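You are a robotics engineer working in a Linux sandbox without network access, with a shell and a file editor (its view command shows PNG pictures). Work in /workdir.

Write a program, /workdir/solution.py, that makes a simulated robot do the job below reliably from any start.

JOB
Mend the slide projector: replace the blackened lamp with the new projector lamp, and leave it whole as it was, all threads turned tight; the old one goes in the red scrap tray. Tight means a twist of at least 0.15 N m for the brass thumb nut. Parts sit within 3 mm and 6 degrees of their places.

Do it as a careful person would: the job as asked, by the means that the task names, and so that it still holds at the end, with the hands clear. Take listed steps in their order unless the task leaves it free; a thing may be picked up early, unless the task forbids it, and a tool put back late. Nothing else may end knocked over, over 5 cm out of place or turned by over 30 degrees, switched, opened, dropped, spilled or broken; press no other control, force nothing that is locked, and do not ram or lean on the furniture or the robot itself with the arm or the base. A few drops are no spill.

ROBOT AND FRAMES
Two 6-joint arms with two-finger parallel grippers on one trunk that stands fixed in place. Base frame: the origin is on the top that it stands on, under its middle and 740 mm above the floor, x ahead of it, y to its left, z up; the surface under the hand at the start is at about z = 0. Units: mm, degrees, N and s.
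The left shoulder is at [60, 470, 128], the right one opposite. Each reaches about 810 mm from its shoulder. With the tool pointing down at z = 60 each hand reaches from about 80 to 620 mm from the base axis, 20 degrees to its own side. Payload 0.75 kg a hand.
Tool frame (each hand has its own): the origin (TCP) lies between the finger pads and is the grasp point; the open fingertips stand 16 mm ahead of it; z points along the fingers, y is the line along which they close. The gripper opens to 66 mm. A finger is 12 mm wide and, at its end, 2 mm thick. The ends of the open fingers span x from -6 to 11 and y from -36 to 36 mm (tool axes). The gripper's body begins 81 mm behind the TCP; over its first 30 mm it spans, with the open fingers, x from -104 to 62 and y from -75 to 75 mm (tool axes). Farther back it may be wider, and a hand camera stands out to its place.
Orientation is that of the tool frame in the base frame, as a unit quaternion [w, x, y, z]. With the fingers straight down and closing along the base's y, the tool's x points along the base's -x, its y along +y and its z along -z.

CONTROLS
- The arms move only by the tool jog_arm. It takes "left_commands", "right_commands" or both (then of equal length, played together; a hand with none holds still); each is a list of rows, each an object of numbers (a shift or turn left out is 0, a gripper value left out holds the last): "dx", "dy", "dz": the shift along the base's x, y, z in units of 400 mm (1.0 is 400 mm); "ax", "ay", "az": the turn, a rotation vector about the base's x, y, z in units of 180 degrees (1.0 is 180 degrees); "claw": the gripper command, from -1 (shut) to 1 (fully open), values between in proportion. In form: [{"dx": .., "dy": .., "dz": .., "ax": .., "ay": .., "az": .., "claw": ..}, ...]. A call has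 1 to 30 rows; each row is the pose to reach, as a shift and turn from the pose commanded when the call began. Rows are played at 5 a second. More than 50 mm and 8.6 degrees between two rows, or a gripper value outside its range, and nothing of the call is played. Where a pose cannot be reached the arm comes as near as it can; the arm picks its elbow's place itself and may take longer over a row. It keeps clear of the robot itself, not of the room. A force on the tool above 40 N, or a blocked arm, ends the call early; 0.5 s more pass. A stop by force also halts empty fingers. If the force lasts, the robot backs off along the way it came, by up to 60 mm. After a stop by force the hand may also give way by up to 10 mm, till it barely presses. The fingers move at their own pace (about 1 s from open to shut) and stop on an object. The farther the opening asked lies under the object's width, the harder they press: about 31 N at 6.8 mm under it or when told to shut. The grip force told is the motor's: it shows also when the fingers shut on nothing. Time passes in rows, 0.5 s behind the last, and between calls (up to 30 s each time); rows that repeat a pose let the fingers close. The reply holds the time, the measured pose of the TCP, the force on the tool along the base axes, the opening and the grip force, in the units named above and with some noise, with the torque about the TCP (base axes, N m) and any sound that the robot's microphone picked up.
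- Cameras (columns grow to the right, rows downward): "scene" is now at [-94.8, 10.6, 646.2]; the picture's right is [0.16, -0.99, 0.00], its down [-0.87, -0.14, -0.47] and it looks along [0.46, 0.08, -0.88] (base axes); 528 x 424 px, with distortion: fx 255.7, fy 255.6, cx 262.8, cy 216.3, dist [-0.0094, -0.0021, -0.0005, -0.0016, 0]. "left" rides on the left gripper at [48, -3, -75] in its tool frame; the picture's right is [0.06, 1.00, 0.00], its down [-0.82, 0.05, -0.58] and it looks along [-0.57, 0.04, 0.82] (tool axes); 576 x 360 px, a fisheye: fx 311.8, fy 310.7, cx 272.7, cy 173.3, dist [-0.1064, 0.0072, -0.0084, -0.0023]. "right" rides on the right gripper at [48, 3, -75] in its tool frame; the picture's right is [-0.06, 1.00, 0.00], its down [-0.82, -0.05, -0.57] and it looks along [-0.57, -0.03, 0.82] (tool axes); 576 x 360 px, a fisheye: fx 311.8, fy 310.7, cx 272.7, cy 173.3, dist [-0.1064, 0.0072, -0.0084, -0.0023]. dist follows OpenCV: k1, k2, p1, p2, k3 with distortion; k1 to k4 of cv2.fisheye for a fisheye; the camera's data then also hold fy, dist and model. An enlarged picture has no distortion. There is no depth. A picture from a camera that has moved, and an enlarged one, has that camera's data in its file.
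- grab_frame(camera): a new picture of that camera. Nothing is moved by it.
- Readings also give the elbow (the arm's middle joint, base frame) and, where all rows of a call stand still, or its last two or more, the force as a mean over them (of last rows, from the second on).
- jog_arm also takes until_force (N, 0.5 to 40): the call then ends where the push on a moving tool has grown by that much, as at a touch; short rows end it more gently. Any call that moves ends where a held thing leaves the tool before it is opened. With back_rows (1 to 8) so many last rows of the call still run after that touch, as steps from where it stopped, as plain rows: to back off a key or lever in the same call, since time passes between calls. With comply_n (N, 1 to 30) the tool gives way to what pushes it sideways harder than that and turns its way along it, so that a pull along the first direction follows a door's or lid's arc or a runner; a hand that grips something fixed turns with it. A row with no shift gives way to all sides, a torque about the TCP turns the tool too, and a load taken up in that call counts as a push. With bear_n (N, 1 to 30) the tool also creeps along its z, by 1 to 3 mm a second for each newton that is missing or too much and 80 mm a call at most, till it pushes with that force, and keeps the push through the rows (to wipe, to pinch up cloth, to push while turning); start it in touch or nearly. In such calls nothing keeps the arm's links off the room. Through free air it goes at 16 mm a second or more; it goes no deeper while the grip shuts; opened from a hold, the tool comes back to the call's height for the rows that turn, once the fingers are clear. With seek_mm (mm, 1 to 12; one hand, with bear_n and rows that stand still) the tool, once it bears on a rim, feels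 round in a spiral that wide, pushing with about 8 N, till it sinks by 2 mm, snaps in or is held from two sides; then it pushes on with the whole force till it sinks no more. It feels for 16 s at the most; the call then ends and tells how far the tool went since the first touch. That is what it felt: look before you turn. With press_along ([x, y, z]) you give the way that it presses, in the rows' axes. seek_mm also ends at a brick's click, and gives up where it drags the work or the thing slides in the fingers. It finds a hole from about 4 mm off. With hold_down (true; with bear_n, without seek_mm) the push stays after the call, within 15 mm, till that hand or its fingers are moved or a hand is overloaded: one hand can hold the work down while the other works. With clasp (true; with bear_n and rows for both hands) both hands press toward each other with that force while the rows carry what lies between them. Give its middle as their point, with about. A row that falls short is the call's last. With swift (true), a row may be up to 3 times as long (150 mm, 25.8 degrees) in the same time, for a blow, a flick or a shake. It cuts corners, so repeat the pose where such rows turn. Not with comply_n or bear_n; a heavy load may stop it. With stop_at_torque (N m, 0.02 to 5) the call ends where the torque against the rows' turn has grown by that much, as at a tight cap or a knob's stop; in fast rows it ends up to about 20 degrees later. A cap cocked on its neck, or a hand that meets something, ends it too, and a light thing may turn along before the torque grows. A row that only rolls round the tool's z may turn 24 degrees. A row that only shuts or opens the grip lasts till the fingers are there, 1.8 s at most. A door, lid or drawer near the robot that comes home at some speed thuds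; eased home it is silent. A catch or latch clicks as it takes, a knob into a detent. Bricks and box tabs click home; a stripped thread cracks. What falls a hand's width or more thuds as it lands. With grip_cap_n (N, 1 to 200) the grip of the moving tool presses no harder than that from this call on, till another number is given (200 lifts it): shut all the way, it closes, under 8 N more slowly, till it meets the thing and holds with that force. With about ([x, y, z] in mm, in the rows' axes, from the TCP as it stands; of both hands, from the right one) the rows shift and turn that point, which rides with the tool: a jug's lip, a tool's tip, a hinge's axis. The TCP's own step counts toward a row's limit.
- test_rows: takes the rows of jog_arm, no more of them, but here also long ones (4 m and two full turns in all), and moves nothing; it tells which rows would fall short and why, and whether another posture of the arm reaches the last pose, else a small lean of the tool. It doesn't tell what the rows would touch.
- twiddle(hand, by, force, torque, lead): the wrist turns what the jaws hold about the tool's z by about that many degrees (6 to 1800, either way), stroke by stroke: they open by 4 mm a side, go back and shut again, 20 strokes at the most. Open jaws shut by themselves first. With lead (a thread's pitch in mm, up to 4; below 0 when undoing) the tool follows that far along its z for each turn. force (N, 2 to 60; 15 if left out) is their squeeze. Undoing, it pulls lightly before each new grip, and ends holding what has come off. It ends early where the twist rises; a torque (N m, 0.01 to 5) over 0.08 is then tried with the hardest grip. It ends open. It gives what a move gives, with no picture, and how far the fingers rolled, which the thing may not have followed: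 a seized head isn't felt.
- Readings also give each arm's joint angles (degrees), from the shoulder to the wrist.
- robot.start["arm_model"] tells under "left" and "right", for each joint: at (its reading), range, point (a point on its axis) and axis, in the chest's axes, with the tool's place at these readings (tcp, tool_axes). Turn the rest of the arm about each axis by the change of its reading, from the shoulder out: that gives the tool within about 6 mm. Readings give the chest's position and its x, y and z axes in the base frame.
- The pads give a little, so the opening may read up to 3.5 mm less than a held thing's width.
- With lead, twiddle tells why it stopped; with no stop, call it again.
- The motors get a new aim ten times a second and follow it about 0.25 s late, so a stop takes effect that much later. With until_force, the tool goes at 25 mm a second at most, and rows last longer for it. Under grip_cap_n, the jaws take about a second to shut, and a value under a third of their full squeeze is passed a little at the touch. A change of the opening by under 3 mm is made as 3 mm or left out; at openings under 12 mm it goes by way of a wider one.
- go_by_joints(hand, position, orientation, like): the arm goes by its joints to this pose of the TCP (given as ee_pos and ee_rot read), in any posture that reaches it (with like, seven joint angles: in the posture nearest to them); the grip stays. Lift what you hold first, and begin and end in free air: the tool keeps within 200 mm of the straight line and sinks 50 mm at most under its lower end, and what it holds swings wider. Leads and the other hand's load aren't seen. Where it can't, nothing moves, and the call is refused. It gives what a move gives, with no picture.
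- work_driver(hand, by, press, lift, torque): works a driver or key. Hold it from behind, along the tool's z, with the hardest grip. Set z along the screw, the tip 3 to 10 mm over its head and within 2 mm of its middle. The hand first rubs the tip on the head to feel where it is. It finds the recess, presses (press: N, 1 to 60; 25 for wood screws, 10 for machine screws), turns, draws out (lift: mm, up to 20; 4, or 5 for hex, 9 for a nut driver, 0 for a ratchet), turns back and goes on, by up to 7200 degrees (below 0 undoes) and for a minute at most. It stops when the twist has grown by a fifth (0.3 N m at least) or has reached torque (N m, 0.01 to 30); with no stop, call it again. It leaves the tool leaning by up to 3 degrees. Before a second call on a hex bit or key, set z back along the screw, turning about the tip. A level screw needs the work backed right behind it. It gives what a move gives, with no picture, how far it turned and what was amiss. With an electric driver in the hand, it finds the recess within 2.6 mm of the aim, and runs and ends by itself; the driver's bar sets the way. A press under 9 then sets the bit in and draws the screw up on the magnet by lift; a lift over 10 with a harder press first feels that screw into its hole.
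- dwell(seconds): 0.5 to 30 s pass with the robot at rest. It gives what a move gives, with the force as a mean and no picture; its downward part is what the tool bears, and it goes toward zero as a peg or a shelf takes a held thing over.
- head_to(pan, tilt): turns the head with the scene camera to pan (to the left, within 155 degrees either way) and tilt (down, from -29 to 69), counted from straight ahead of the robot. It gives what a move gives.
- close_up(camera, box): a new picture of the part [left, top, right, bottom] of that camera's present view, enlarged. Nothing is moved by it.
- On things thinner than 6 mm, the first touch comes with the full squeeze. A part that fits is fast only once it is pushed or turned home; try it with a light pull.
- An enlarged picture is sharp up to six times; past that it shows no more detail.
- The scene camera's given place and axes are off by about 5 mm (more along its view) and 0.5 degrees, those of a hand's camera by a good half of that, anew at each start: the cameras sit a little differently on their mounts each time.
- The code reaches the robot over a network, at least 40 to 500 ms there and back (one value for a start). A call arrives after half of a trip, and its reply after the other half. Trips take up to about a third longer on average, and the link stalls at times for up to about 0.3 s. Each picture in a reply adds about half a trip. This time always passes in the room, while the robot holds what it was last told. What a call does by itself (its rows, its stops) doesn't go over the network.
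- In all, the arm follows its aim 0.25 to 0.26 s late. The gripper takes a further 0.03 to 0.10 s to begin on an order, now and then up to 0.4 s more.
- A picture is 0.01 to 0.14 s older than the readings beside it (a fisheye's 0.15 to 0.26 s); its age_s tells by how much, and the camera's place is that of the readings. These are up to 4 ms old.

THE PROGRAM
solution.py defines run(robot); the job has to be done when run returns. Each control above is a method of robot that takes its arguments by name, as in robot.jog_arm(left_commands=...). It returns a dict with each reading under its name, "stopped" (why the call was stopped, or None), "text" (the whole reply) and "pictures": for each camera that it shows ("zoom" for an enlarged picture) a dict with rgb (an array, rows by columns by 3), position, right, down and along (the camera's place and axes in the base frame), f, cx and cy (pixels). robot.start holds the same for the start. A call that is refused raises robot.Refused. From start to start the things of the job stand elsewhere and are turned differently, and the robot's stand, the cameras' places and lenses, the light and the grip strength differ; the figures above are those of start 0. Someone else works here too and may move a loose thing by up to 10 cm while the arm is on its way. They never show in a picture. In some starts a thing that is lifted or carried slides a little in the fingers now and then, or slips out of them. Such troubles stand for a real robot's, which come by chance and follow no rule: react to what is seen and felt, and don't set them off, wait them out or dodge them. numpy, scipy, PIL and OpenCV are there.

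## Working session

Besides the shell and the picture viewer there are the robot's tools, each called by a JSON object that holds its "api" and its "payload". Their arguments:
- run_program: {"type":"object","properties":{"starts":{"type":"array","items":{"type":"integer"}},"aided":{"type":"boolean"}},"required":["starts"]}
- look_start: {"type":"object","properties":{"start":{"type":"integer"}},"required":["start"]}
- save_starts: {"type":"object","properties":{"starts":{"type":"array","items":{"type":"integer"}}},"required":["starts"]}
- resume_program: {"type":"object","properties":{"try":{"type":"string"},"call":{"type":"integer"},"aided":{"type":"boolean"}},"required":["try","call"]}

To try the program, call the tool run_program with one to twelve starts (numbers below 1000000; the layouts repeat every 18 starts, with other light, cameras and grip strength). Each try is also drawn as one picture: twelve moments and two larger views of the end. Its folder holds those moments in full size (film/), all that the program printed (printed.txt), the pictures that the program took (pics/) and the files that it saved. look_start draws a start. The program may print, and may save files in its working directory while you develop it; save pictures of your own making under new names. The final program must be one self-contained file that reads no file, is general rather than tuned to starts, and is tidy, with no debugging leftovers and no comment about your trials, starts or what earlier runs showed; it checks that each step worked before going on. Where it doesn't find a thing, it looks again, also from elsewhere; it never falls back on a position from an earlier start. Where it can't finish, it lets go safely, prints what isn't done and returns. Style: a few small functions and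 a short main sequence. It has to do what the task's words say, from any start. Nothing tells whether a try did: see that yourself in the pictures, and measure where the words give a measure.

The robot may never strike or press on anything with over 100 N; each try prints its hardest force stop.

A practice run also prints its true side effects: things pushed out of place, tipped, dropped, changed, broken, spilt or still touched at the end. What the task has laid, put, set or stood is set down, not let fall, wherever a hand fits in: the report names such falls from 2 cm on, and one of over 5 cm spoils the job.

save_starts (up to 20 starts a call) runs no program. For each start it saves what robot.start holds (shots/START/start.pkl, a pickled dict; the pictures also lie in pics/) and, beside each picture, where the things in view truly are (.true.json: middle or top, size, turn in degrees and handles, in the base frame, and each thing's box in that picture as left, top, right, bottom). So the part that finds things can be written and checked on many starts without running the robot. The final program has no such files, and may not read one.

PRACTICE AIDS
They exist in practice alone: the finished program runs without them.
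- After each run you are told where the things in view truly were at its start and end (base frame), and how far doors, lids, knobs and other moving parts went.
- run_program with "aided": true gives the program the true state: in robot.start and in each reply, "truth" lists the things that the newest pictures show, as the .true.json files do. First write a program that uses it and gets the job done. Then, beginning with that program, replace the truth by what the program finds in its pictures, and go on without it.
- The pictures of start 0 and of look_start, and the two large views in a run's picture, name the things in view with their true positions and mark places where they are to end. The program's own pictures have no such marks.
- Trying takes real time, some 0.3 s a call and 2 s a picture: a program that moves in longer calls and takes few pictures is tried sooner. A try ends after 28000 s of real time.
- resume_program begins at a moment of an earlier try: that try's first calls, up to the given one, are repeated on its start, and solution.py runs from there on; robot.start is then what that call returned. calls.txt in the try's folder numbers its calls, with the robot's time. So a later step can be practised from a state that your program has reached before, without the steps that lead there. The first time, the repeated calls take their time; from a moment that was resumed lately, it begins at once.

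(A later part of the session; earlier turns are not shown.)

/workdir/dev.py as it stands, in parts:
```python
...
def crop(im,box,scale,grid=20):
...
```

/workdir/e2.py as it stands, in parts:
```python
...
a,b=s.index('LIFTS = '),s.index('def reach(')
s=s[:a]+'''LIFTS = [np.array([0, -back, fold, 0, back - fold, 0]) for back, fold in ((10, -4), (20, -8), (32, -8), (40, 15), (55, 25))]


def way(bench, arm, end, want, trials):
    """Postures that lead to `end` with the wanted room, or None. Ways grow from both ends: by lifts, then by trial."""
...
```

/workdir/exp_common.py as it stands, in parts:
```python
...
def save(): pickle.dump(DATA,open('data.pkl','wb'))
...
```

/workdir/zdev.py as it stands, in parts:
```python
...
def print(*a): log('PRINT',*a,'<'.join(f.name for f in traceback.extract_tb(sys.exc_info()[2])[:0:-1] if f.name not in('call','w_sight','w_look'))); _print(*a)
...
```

```bash
cd /workdir && awk '/STEP 2/,/STEP 3/' runs/042_start300022/log.txt | head -24 | cut -c1-190; echo ....; awk '/STEP 7/,/STEP 8/' runs/042_start300022/log.txt | grep -E "PRINT|-> new|jaws<grasp|let_go<put|hand_over" | cut -c1-190
```

```text
===== STEP 2 take_off ['thumb nut'] t 134.1 cpu 6
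135.8 r jaws<onto_nut<unscrew B[  38.5 -118.6   71.3] ln[-0.   0.2] j6 159 lag[-0.9  6.1 11.3  0.1] F[-0.2, -0.2, -2.3] Mz-0.01 w32.8/0.1  
137.1 r swing<swing<reach B[  41.  -141.3  151.1] ln[0.  0.7] j6 160 lag F[1.0, -0.9, -2.8] Mz0.06 w32.8/0.0  
141.9 r swing<swing<reach P[ 38.7 -17.4 321.8] ln[ 0.1 -0.1] j6 -160 lag F[-2.4, -9.2, -7.6] Mz0.04 w32.8/0.0  
142.9 r swing<swing<reach P[  0.   37.  222.1] ln[ 0.2 -0. ] j6 -160 lag F[0.6, 0.2, 3.5] Mz-0.07 w32.8/0.0  
  FIT20 r sight<onto_nut<unscrew 0.84 n493 0.1s cam [-2.6  6.5 -4.7  0.2  0.3  0.6] | thumb nut 0.53 [-0.  -2.5  0.2 -1.9 -1.8 -0.1] | hood 0.98 [-0.4 -0.3 -0.  -0.1 -0.1 -0.3]
PRINT Trouble: the thumb nut is not where it should be lose<sight<onto_nut<unscrew<take_off
144.0 r jaws<back_off<recover P[ -0.8  37.7 218.9] ln[ 0.2 -0.2] j6 -160 lag[ 0.6 -1.1  6.5  0.1] F[0.9, 4.6, 3.1] Mz-0.02 w42.9/0.0  
145.4 r go<back_off<recover P[ -0.2  38.1 253.2] ln[0.2 0. ] j6 -160 lag[0.1 0.3 9.9 0.1] F[-2.8, -11.6, -5.3] Mz-0.02 w42.9/0.1  
148.2 r swing<swing<rest B[ 283.8 -468.8  344.9] ln[5.4 1.1] j6 -0 lag F[3.4, 1.3, 2.8] Mz-0.1 w42.9/0.1  
  FIT21 h sight<find_again<recover 0.89 n480 0.1s cam [-0.5  0.   0.   0.   0.1  0.1] | thumb nut 1.00 [ 0.3 -0.4  0.8  0.2  0.2 -0. ] | hood 0.95 [ 0.5  0.1  0.1 -0.1  0.1 -0.1]
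149.4 r jaws<onto_nut<unscrew B[ 283.6 -468.8  345.1] ln[5.6 1.2] j6 0 lag[-2.4 -0.5  2.4 -0.2] F[3.0, 1.6, 4.0] Mz-0.01 w32.5/0.0  
152.2 r swing<swing<reach P[ -0.6  36.6 221.1] ln[-0.4 -0.2] j6 -160 lag F[-2.3, -10.2, -3.8] Mz0.11 w32.5/0.1  
  FIT22 r sight<onto_nut<unscrew 0.96 n494 0.1s cam [ 0.3 -0.6 -0.4 -0.3  0.2 -0.3] | thumb nut 1.00 [-0.4  1.  -0.6  0.1 -0.2 -0.1] | hood 1.00 [-0.1  0.1 -0.1  0.  -0.  -0.1]
153.2 r go<settle<onto_nut P[ -0.1  38.6 208.8] ln[-0.  -0.2] j6 -160 lag[-2.2 -0.4  7.9 -0. ] F[1.7, 3.9, 2.0] Mz0.1 w32.5/0.0  
154.0 r go<settle<onto_nut P[ -1.2  36.5 213.7] ln[-0.1  0.4] j6 -160 lag[-0.2 -0.3 21.6 -0. ] F[2.6, 4.8, 0.1] Mz0.07 w32.5/0.1  
154.8 r go<settle<onto_nut P[  0.6  37.  215.2] ln[ 0.1 -0.1] j6 -160 lag[3.4 1.8 9.3 0. ] F[-2.6, -10.3, -4.8] Mz-0.07 w32.5/0.1  
155.5 r go<settle<onto_nut P[  0.1  37.7 213.3] ln[ 0.1 -0.1] j6 -160 lag[ 2.9 -0.5  4.5  0.1] F[-1.3, -0.9, 1.2] Mz-0.02 w32.5/0.1  
156.3 r go<feel<onto_nut P[  0.3  38.3 202.7] ln[ 0.1 -0.2] j6 -160 lag[ 1.9 -2.2 17.5  0.1] F[3.0, 12.3, 4.0] Mz-0.03 w32.5/0.0  
157.2 r go<feel<onto_nut P[ -0.1  37.9 195.3] ln[ 0.2 -0.3] j6 -160 lag[-1.7 -0.9 16.8  0.6] F[2.1, 10.8, 3.1] Mz-0.02 w32.5/0.1  
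158.0 r go<feel<onto_nut P[ -0.1  37.5 189.1] ln[ 0.2 -0.2] j6 -160 lag[-1.3 -0.5 16.8  0.5] F[3.8, 11.0, 3.0] Mz-0.03 w32.5/0.1  
162.0 r roll<spin_nut<unscrew P[  0.6  38.5 190.1] ln[0.1 0.1] j6 159 lag[-2.5 -0.6 16.8  1.3] F[2.4, 7.7, -0.4] Mz-0.08 w21.2/17.5  
166.2 r roll<unscrew<take_off P[  0.5  37.2 191.1] ln[ 0.1 -0.3] j6 -159 lag[-1.4  0.1 15.7 -0.4] F[1.8, 4.8, 0.8] Mz0.05 w33.3/0.0  
170.1 r roll<spin_nut<unscrew P[  0.6  38.3 192.2] ln[-0.1  0.1] j6 160 lag[-2.3 -0.5 15.6  1.1] F[-0.8, -2.6, 0.5] Mz-0.1 w22.9/17.0  
....
   -> new lamp [ 105.7 -274.1   26.7] axis [0.98 0.22 0.  ] yaw -44 err [-2.7 -5.9 -2.7] tilt [90]
   -> new lamp [ 105.6 -272.9   26.2] axis [0.98 0.22 0.  ] yaw 96 err [-2.6 -7.1 -2.2] tilt [90]
412.4 r jaws<grasp<grip B[  79.5 -278.2   33.2] ln[-0.3  1.1] j6 109 lag[-0.3 -0.4 -0.3 -0.1] F[0.2, -0.1, 3.1] Mz-0.03 w27.5/29.9  
413.1 r jaws<grasp<grip B[  79.5 -278.3   33.2] ln[-0.3  1.1] j6 109 lag[-0.3 -0.3 -0.3 -0.1] F[0.6, 1.3, 3.4] Mz-0.03 w27.5/30.1  
   -> new lamp [ 107.  -270.5   58.9] axis [0.97 0.23 0.01] yaw 86 inhand [ 8.9 -0.5 17.7] [ 1.    0.01 -0.01] err [-2.  -6.5 -2.9] tilt [90]
   -> new lamp [ 107.  -270.5   58.9] axis [0.97 0.23 0.01] yaw 86 inhand [ 8.9 -0.5 17.7] [ 1.    0.01 -0.01] err [-2.  -6.5 -2.9] tilt [90]
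   -> new lamp [379.6  -1.1  62.7] axis [-0.83  0.56 -0.  ] yaw -119 inhand [ 8.8 -0.5 17.7] [ 1.    0.   -0.01] err [ 2.4  1.1 -2.7] tilt [90]
434.5 r jaws<let_go<put B[404.9 -13.7  30.8] ln[ 0.7 -0. ] j6 -90 lag[ 3.7  2.2 22.9 -0.2] F[8.1, 12.1, -0.4] Mz0.04 w41.5/0.1  
435.9 r go<let_go<put B[404.2 -14.2  69.4] ln[ 0.4 -0. ] j6 -90 lag[ 4.3  3.7 28.7 -0.2] F[-0.7, 0.9, -3.1] Mz-0.06 w41.5/0.0  
   -> new lamp [385.5   1.4  20.6] axis [-0.83  0.56  0.01] yaw 103 err [ 2.5  0.6 -4.6] tilt [90]
   -> new lamp [393.6   2.8   0.4] axis [-0.82  0.57  0.01] yaw 94 err [-5.6 -0.8 15.6] tilt [90]
PRINT Trouble: there is no room to take the new lamp choose<best_hold<grip<pick<pick_up<fetch<put_on
   -> new lamp [388.4  -6.4   7.6] axis [-0.81  0.58  0.01] yaw 117 err [-0.4  8.4  8.4] tilt [90]
   -> new lamp [388.6  -3.3   9. ] axis [-0.82  0.57 -0.  ] yaw 51 err [-0.6  5.3  7. ] tilt [90]
   -> new lamp [388.9  -1.7  13.1] axis [-0.82  0.57 -0.  ] yaw 42 err [-0.9  3.7  2.9] tilt [90]
482.1 l jaws<grasp<grip B[382.1   0.9  24.4] ln[21.3 -4.3] j6 -146 lag[ 5.4 -3.5  9.9  0.1] F[-3.9, 4.2, 0.3] Mz-0.03 w30.4/29.9  
482.8 l jaws<grasp<grip B[382.2   0.9  24.3] ln[21.3 -4.3] j6 -146 lag[ 5.3 -3.5 10.   0.1] F[-2.9, 4.2, 1.4] Mz-0.02 w30.4/29.8  
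   -> new lamp [389.5   0.8  44.4] axis [-0.82  0.57 -0.01] yaw 52 inhand [ 3.8  0.4 42.3] [ 0.94 -0.   -0.34] err [-0.5  4.2  0.6] tilt [90]
REFUSED go_by_joints it found no way there; nothing moved swing<swing<hand_over
  FIT68 l look<hand_over<fetch 0.86 n334 0.1s  | new lamp 0.94 [-0.   0.   0.1  0.   0.1 -0.1]
   -> new lamp [190.6   5.2 290.5] axis [-0.23 -0.83  0.5 ] yaw -105 inhand [ 3.7  0.4 42.3] [ 0.94  0.   -0.34] err [ 0.4  0.8 -0.5] tilt [59]
497.1 r jaws<grip<hand_over B[ 279.  -468.8  341.8] ln[5.2 1.8] j6 -0 lag[-0.8 -0.3  3.7  0.3] F[1.2, 0.1, -0.8] Mz-0.03 w45.5/0.0  
   -> new lamp [189.5   5.5 291. ] axis [-0.23 -0.83  0.51] yaw -106 inhand [ 4.1  1.5 42.1] [ 0.94  0.   -0.35] err [ 0.5  1.5 -1. ] tilt [59]
500.6 r jaws<grip<hand_over P[ 53.8 -29.2 337.2] ln[-27.2  41.6] j6 -137 lag[-1.7  0.1  4.3  0.2] F[1.1, 1.7, 2.2] Mz0.03 w45.5/0.0  
   -> new lamp [192.4   8.9 285.5] axis [-0.23 -0.82  0.52] yaw -105 inhand [ 1.5 -0.4 48.4] [ 0.93 -0.   -0.36] err [-2.4 -1.9  5.5] tilt [59]
PRINT Trouble: there is no room to take the new lamp choose<best_hold<grip<hand_over<fetch<put_on
   -> new lamp [376.7   4.8  63.9] axis [-0.98  0.18 -0.02] yaw -11 inhand [ 3.7  0.4 42.1] [ 0.94 -0.   -0.34] err [-0.7  4.2  1.1] tilt [91]
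   -> new lamp [376.7   4.8  63.9] axis [-0.98  0.18 -0.02] yaw -11 inhand [ 3.7  0.4 42.1] [ 0.94 -0.   -0.34] err [-0.7  4.2  1.1] tilt [91]
541.2 l jaws<let_go<put B[374.7  -1.6  24.9] ln[19.4 -4.1] j6 -123 lag[ 1.7 -0.   6.3  0.4] F[1.8, -2.3, -0.2] Mz-0.01 w44.4/0.0  
542.8 l go<let_go<put B[360.6   1.8  61.8] ln[19.3 -3.7] j6 -123 lag[-0.1 -3.8 21.1 -0.6] F[3.5, -6.4, -2.1] Mz0.02 w44.4/0.0  
   -> new lamp [382.3   8.2  16.4] axis [-0.98  0.2  -0.  ] yaw -95 err [ 0.7  4.8 -0.4] tilt [90]
   -> new lamp [383.3   7.1  15.3] axis [-0.98  0.2   0.01] yaw -120 err [-0.3  5.9  0.7] tilt [90]
   -> new lamp [384.6   7.3  12.7] axis [-0.98  0.21  0.01] yaw -112 err [-1.6  5.7  3.3] tilt [90]
559.9 l jaws<grasp<grip B[381.    7.2  22.8] ln[20.  4.] j6 56 lag[ 3.2 -3.4 23.2  0.2] F[3.1, -5.0, -0.6] Mz-0.05 w30.4/29.9  
560.7 l jaws<grasp<grip B[381.    7.3  23. ] ln[20.  4.] j6 56 lag[ 3.2 -3.5 23.   0.2] F[4.0, -6.9, -0.1] Mz-0.06 w30.4/30.4  
   -> new lamp [382.7   9.   44.8] axis [-0.98  0.21  0.01] yaw 82 inhand [ 8.  -0.4 42.7] [ 0.94 -0.   -0.34] err [-0.7  6.   1.2] tilt [90]
565.7 l swing<swing<hand_over B[370.8  36.9 169.1] ln[20.7  4.7] j6 54 lag F[4.0, -5.4, 0.1] Mz-0.02 w30.4/30.1  
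REFUSED go_by_joints it found no way there; nothing moved swing<swing<hand_over
  FIT77 l look<hand_over<fetch 0.94 n325 0.0s  | new lamp 0.98 [ 0.1 -0.1 -0.2 -0.   0.   0.2]
   -> new lamp [261.3   3.5 289.2] axis [-0.28 -0.65  0.71] yaw -113 inhand [ 8.1 -0.4 42.5] [ 0.94 -0.   -0.34] err [-1.3  2.5 -0.2] tilt [46]
569.4 r jaws<grip<hand_over B[ 280.9 -469.1  345.3] ln[5.3 1.8] j6 -0 lag[-0.5  0.   3.7 -0.1] F[1.2, 0.0, 1.5] Mz0.06 w45.5/0.1  
   -> new lamp [257.7   4.5 290.2] axis [-0.27 -0.66  0.7 ] yaw -113 inhand [ 8.5  3.4 41.5] [ 0.94  0.01 -0.33] err [ 2.3  2.5 -1.2] tilt [45]
572.6 r jaws<grip<hand_over B[233.9 -57.3 359.4] ln[16.1 37.2] j6 -2 lag[-0.   1.4 11.3  0.1] F[-1.7, -4.2, -3.4] Mz-0.04 w45.5/0.1  
   -> new lamp [258.9   5.7 288.6] axis [-0.24 -0.71  0.66] yaw -116 inhand [ 8.3  2.9 44.2] [ 0.96  0.05 -0.28] err [1.1 1.3 1.4] tilt [45]
579.4 r jaws<grasp<grip B[250.7 -18.  315.5] ln[14.2 40.6] j6 1 lag[-0.1  1.7 12.   0.3] F[-1.1, -4.3, -0.6] Mz0.08 w31.0/30.2  
580.2 r jaws<grasp<grip B[250.7 -17.9 315.6] ln[14.1 40.6] j6 1 lag[-0.1  1.6 11.9  0.2] F[-0.4, -5.5, -1.0] Mz0.03 w31.0/29.9  
582.0 l jaws<hand_over<fetch B[262.2   8.9 297.5] ln[ -9.8 -22.9] j6 128 lag[-1.7  3.6 15.3  0.4] F[0.3, -1.9, 1.9] Mz0.04 w44.4/0.0  
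583.5 l go<hand_over<fetch B[269.6  25.4 336.2] ln[ -9.8 -22.6] j6 131 lag[-0.   2.6  8.2  0.1] F[-4.9, 6.8, -6.5] Mz-0.01 w44.4/0.0  
  FIT80 r look<hand_over<fetch 0.51 n294 0.0s  | new lamp 0.61 [-0.4 -0.3  1.5  0.3 -0.6 -0.2]
  FIT81 r look<look<hand_over 0.93 n258 0.5s  | new lamp 0.97 [-2.  -0.4 -1.6  2.1  3.5 -0.3]
   -> new lamp [259.    4.3 290.9] axis [-0.26 -0.66  0.71] yaw -9 inhand [-1.  -0.4 62.8] [-0.01  0.07 -1.  ] err [1.  3.7 0.1] tilt [45]
   -> new lamp [259.    4.3 290.9] axis [-0.26 -0.66  0.71] yaw -9 inhand [-1.  -0.4 62.8] [-0.01  0.07 -1.  ] err [1.  3.7 0.1] tilt [45]
   -> new lamp [156.4 -16.7 226.1] axis [-0.    0.01  1.  ] yaw -8 inhand [-1.  -0.4 63.3] [-0.01  0.07 -1.  ] err [-0.4  3.7 -1.1] tilt [1]
```

```bash
cd /workdir && cp -r src src_042 && grep -n "def spot" -A26 src/f_bench.py && cat mkdrop.sh && ls *.py x* 2>/dev/null | tr '\n' ' '; python3 fits.py 042_start300013 0.8 2 32 40; grep -n "" runs/042_start300013/calls.txt | sed -n 200,213p | cut -c1-120
```

```text
161:    def spot(self, eye, thing, near=None, view=None):
162-        """Find a thing on the table by its colours, and make sure of it by its edges."""
163-        view, was = view or eye.wide(), (thing.on, thing.T)
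164-        parts = [t for t in self.things if t.on is thing]
165-        drawn = [(thing.pieces, np.eye(4))] + [(t.pieces, t.T) for t in self.shown_on(thing)]
166-        found, close, at = [], None, None
167-        likely = partial(self.may_be_at, thing, near)
168-        for T in guesses(view, thing, drawn, self.scene(view, eye, [thing, self.board, self.tray] + parts), likely):
169-            best = max([f[0] for f in found], default=0)
170-            thing.on, thing.T = None, T
171-            if best > 0.85 or best > 0.7 and norm(thing.middle() - at) > 25:
172-                break
173-            if close is None or norm(thing.middle() - at) > 25:
174-                at = thing.middle()
175-                close = eye.picture(at, norm(thing.size) / 2 + 25)
176-            found.append((self.look(eye, thing, 8., close) * likely(thing.middle()), thing.T))
177-        share, T = max(found, key=lambda f: f[0], default=(0, None))
178-        if share < SURE:
179-            thing.on, thing.T = was
180-            return False
181-        if thing.period == 180 and was[1] is not None and was[0] is None and T[:3, 0] @ was[1][:3, 0] < 0:
182-            T = T @ spin(2, 180)
183-        thing.T = flat(*T[:2, 3], 0, bearing(T[:, 0])) if thing is self.projector else T
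184-        self.belief.loosen('projector', np.array([4, 4, 1.5]) * (thing is self.projector))
185-        return True
186-
187-    # -- room
#!/bin/bash
# mkdrop.sh RUN_start seed "things"
(echo; echo "OPT_SEED=$2; OPT_THINGS='$3'"; cat xdrop.py) > /tmp/xd.py; python3 mk.py raw=1 tries=1 from=$1:6 x=/tmp/xd.py
batool.py dev.py e1.py e2.py ed.py exp_common.py fake.py fake2.py fits.py mk.py mkres.py mont.py off.py solution.py t1.py t10.py t11.py t12.py t13.py t14.py t2.py t3.py t4.py t5.py t6.py t7.py t8.py t9.py unused.py x1.py x1.py x2.py x2.py x3.py x3.py x4.py x4.py x5.py x5.py x6.py x6.py xdrop.py xdrop.py xw.py xw.py zdev.py 200:200 294.6 s close_up
201:201 309.6 s go_by_joints
202:202 311.3 s jog_arm
203:203 312.7 s jog_arm
204:204 315.0 s go_by_joints
205:205 315.2 s grab_frame
206:206 315.4 s close_up
207:207 320.1 s grab_frame
208:208 320.3 s close_up
209:209 327.0 s go_by_joints
210:210 327.1 s grab_frame
211:211 327.4 s close_up
212:212 328.9 s jog_arm
213:213 330.0 s go_by_joints
```

View /workdir/pics/a.png

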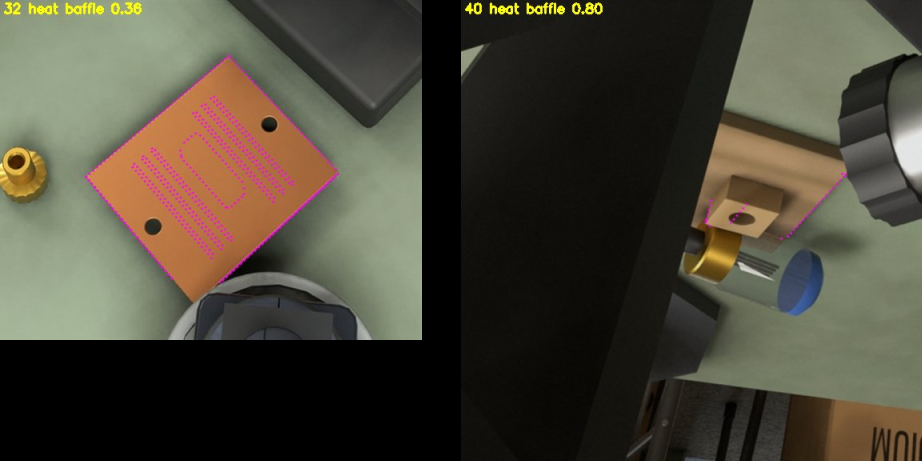

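```bash
cd /workdir && grep -e "-> thumb nut" runs/042_start300013/log.txt | cut -c1-170; cat xdrop.py; python3 - <<'E'
from PIL import Image
import glob
fs=sorted(glob.glob('/workdir/runs/042_start300013/film/*')); print(fs)
ims=[Image.open(f) for f in fs[7:9]]; print(ims[0].size)
W=Image.new('RGB',(1200,600))
for i,im in enumerate(ims):
    w,h=im.size; W.paste(im.crop((int(w*.3),int(h*.4),int(w*.62),int(h*.8))).resize((600,600),Image.LANCZOS),(600*i,0))
W.save('/workdir/pics/a.png')
E
```

```text
   -> thumb nut [271.6  90.9 213.6] axis [0.01 0.02 1.  ] yaw 97 inhand [-1.3  0.1 13.2] [ 0.02 -0.   -1.  ] err [-0.6  3.1  0.4] tilt [1, 0]
   -> thumb nut [199.8 182.6  59. ] axis [0.02 0.   1.  ] yaw 94 inhand [-1.3  0.4 13.4] [ 0.02 -0.01 -1.  ] err [-2.8  3.4  1. ] tilt [1, 0]
   -> thumb nut [200.2 181.6  17. ] axis [0.01 0.01 1.  ] yaw 94 err [-2.2  3.4 -1. ] tilt [0, 0]
   -> thumb nut [327.3  42.2 212.9] axis [ 0.01 -0.01  1.  ] yaw 100 inhand [-3.4  0.9 12.2] [ 0.01  0.01 -1.  ] err [0.7 2.8 0.1] tilt [0, 1]
   -> thumb nut [139.5 100.1  59.7] axis [ 0.02 -0.    1.  ] yaw 125 inhand [-2.4  0.6 10.8] [ 0.01 -0.01 -1.  ] err [-0.5  3.9 -0.7] tilt [0, 1]
   -> thumb nut [140.3 101.3  18. ] axis [0.01 0.01 1.  ] yaw 125 err [-0.3  3.7 -2. ] tilt [0, 0]

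RNG = np.random.default_rng(OPT_SEED)
def truth_of(bench, thing):
    r = bench.robot.grab_frame(camera='scene')
    key = {'heat baffle':'baffle','new lamp':'new','old lamp':'blackened','thumb nut':'nut'}.get(thing.name, thing.name)
    return [(x['centre'], x['yaw'], x['tilt']) for x in r['truth'] if key in x['name']]
def drop_now(bench, arm, toward):
    v = unit(toward * (1, 1, 0)) * RNG.uniform(5, 30)
    rows = [dict(dx=v[0] * i / 400, dy=v[1] * i / 400, claw=(arm.width + 8) / 33 - 1 if i > 1 else -1) for i in (1, 2, 3)]
    thing = arm.release(None); at = thing.middle()
    r = bench.robot.jog_arm(**{arm.side + '_commands': rows})
    arm.take_in(r); arm.aim = moved(arm.aim, np.r_[3 * v, 0, 0, 0])
    arm.jaws(0)
    log('DROP', thing.name, at.round(), 'v', v.round(), [l for l in r['text'].split('\n') if 'heard' in l])
    thing.T = moved(thing.T, np.r_[3 * v, 0, 0, 0])
    lose(thing)
def drop_test(bench, thing, state):
    arm = bench.main
    rest(bench, bench.other(arm))
    if state:
        log('TRUTH', thing.name, truth_of(bench, thing), 'believed', thing.middle().round(), thing.now()[:3, 2].round(2))
    fetch(bench, thing)
    if not state:
        state.append(1)
        q = arm.posture(seat_pose(bench, thing, 0 if thing.period else bearing(thing.holds[0].T[:, 1]) - bearing(thing.T[1]), CLEAR - thing.seat[2, 3]))
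        for f in RNG.uniform(0.25, 0.75, 30):
            mid = arm.q + (q - arm.q) * f + LIFTS[0]
            if bench.room(arm, mid) > 10: break
        swing(bench, arm, mid)
        drop_now(bench, arm, bench.projector.now()[:3, 3] - thing.middle())
    if thing is bench.new:
        put_on(bench, thing)
    else:
        park(bench, arm)
    log('TESTOK', thing.name)
def guarded(bench, thing):
    if not attempt(bench, drop_test, (thing, []), 4):
        with suppress(Exception): draw_back(bench)
        log('TESTFAIL', thing.name, truth_of(bench, thing)); thing.lost = False
        give_up(bench)
_so = steps_of
def steps_of(b): return _so(b)[:7] + [('p', guarded, (eval('b.' + n),)) for n in OPT_THINGS.split()]
['/workdir/runs/042_start300013/film/00_0s.png', '/workdir/runs/042_start300013/film/01_21s.png', '/workdir/runs/042_start300013/film/02_58s.png', '/workdir/runs/042_start300013/film/03_86s.png', '/workdir/runs/042_start300013/film/04_113s.png', '/workdir/runs/042_start300013/film/05_161s.png', '/workdir/runs/042_start300013/film/06_202s.png', '/workdir/runs/042_start300013/film/07_280s.png', '/workdir/runs/042_start300013/film/08_337s.png', '/workdir/runs/042_start300013/film/09_416s.png', '/workdir/runs/042_start300013/film/10_572s.png', '/workdir/runs/042_start300013/film/11_627s.png']
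(640, 400)
```

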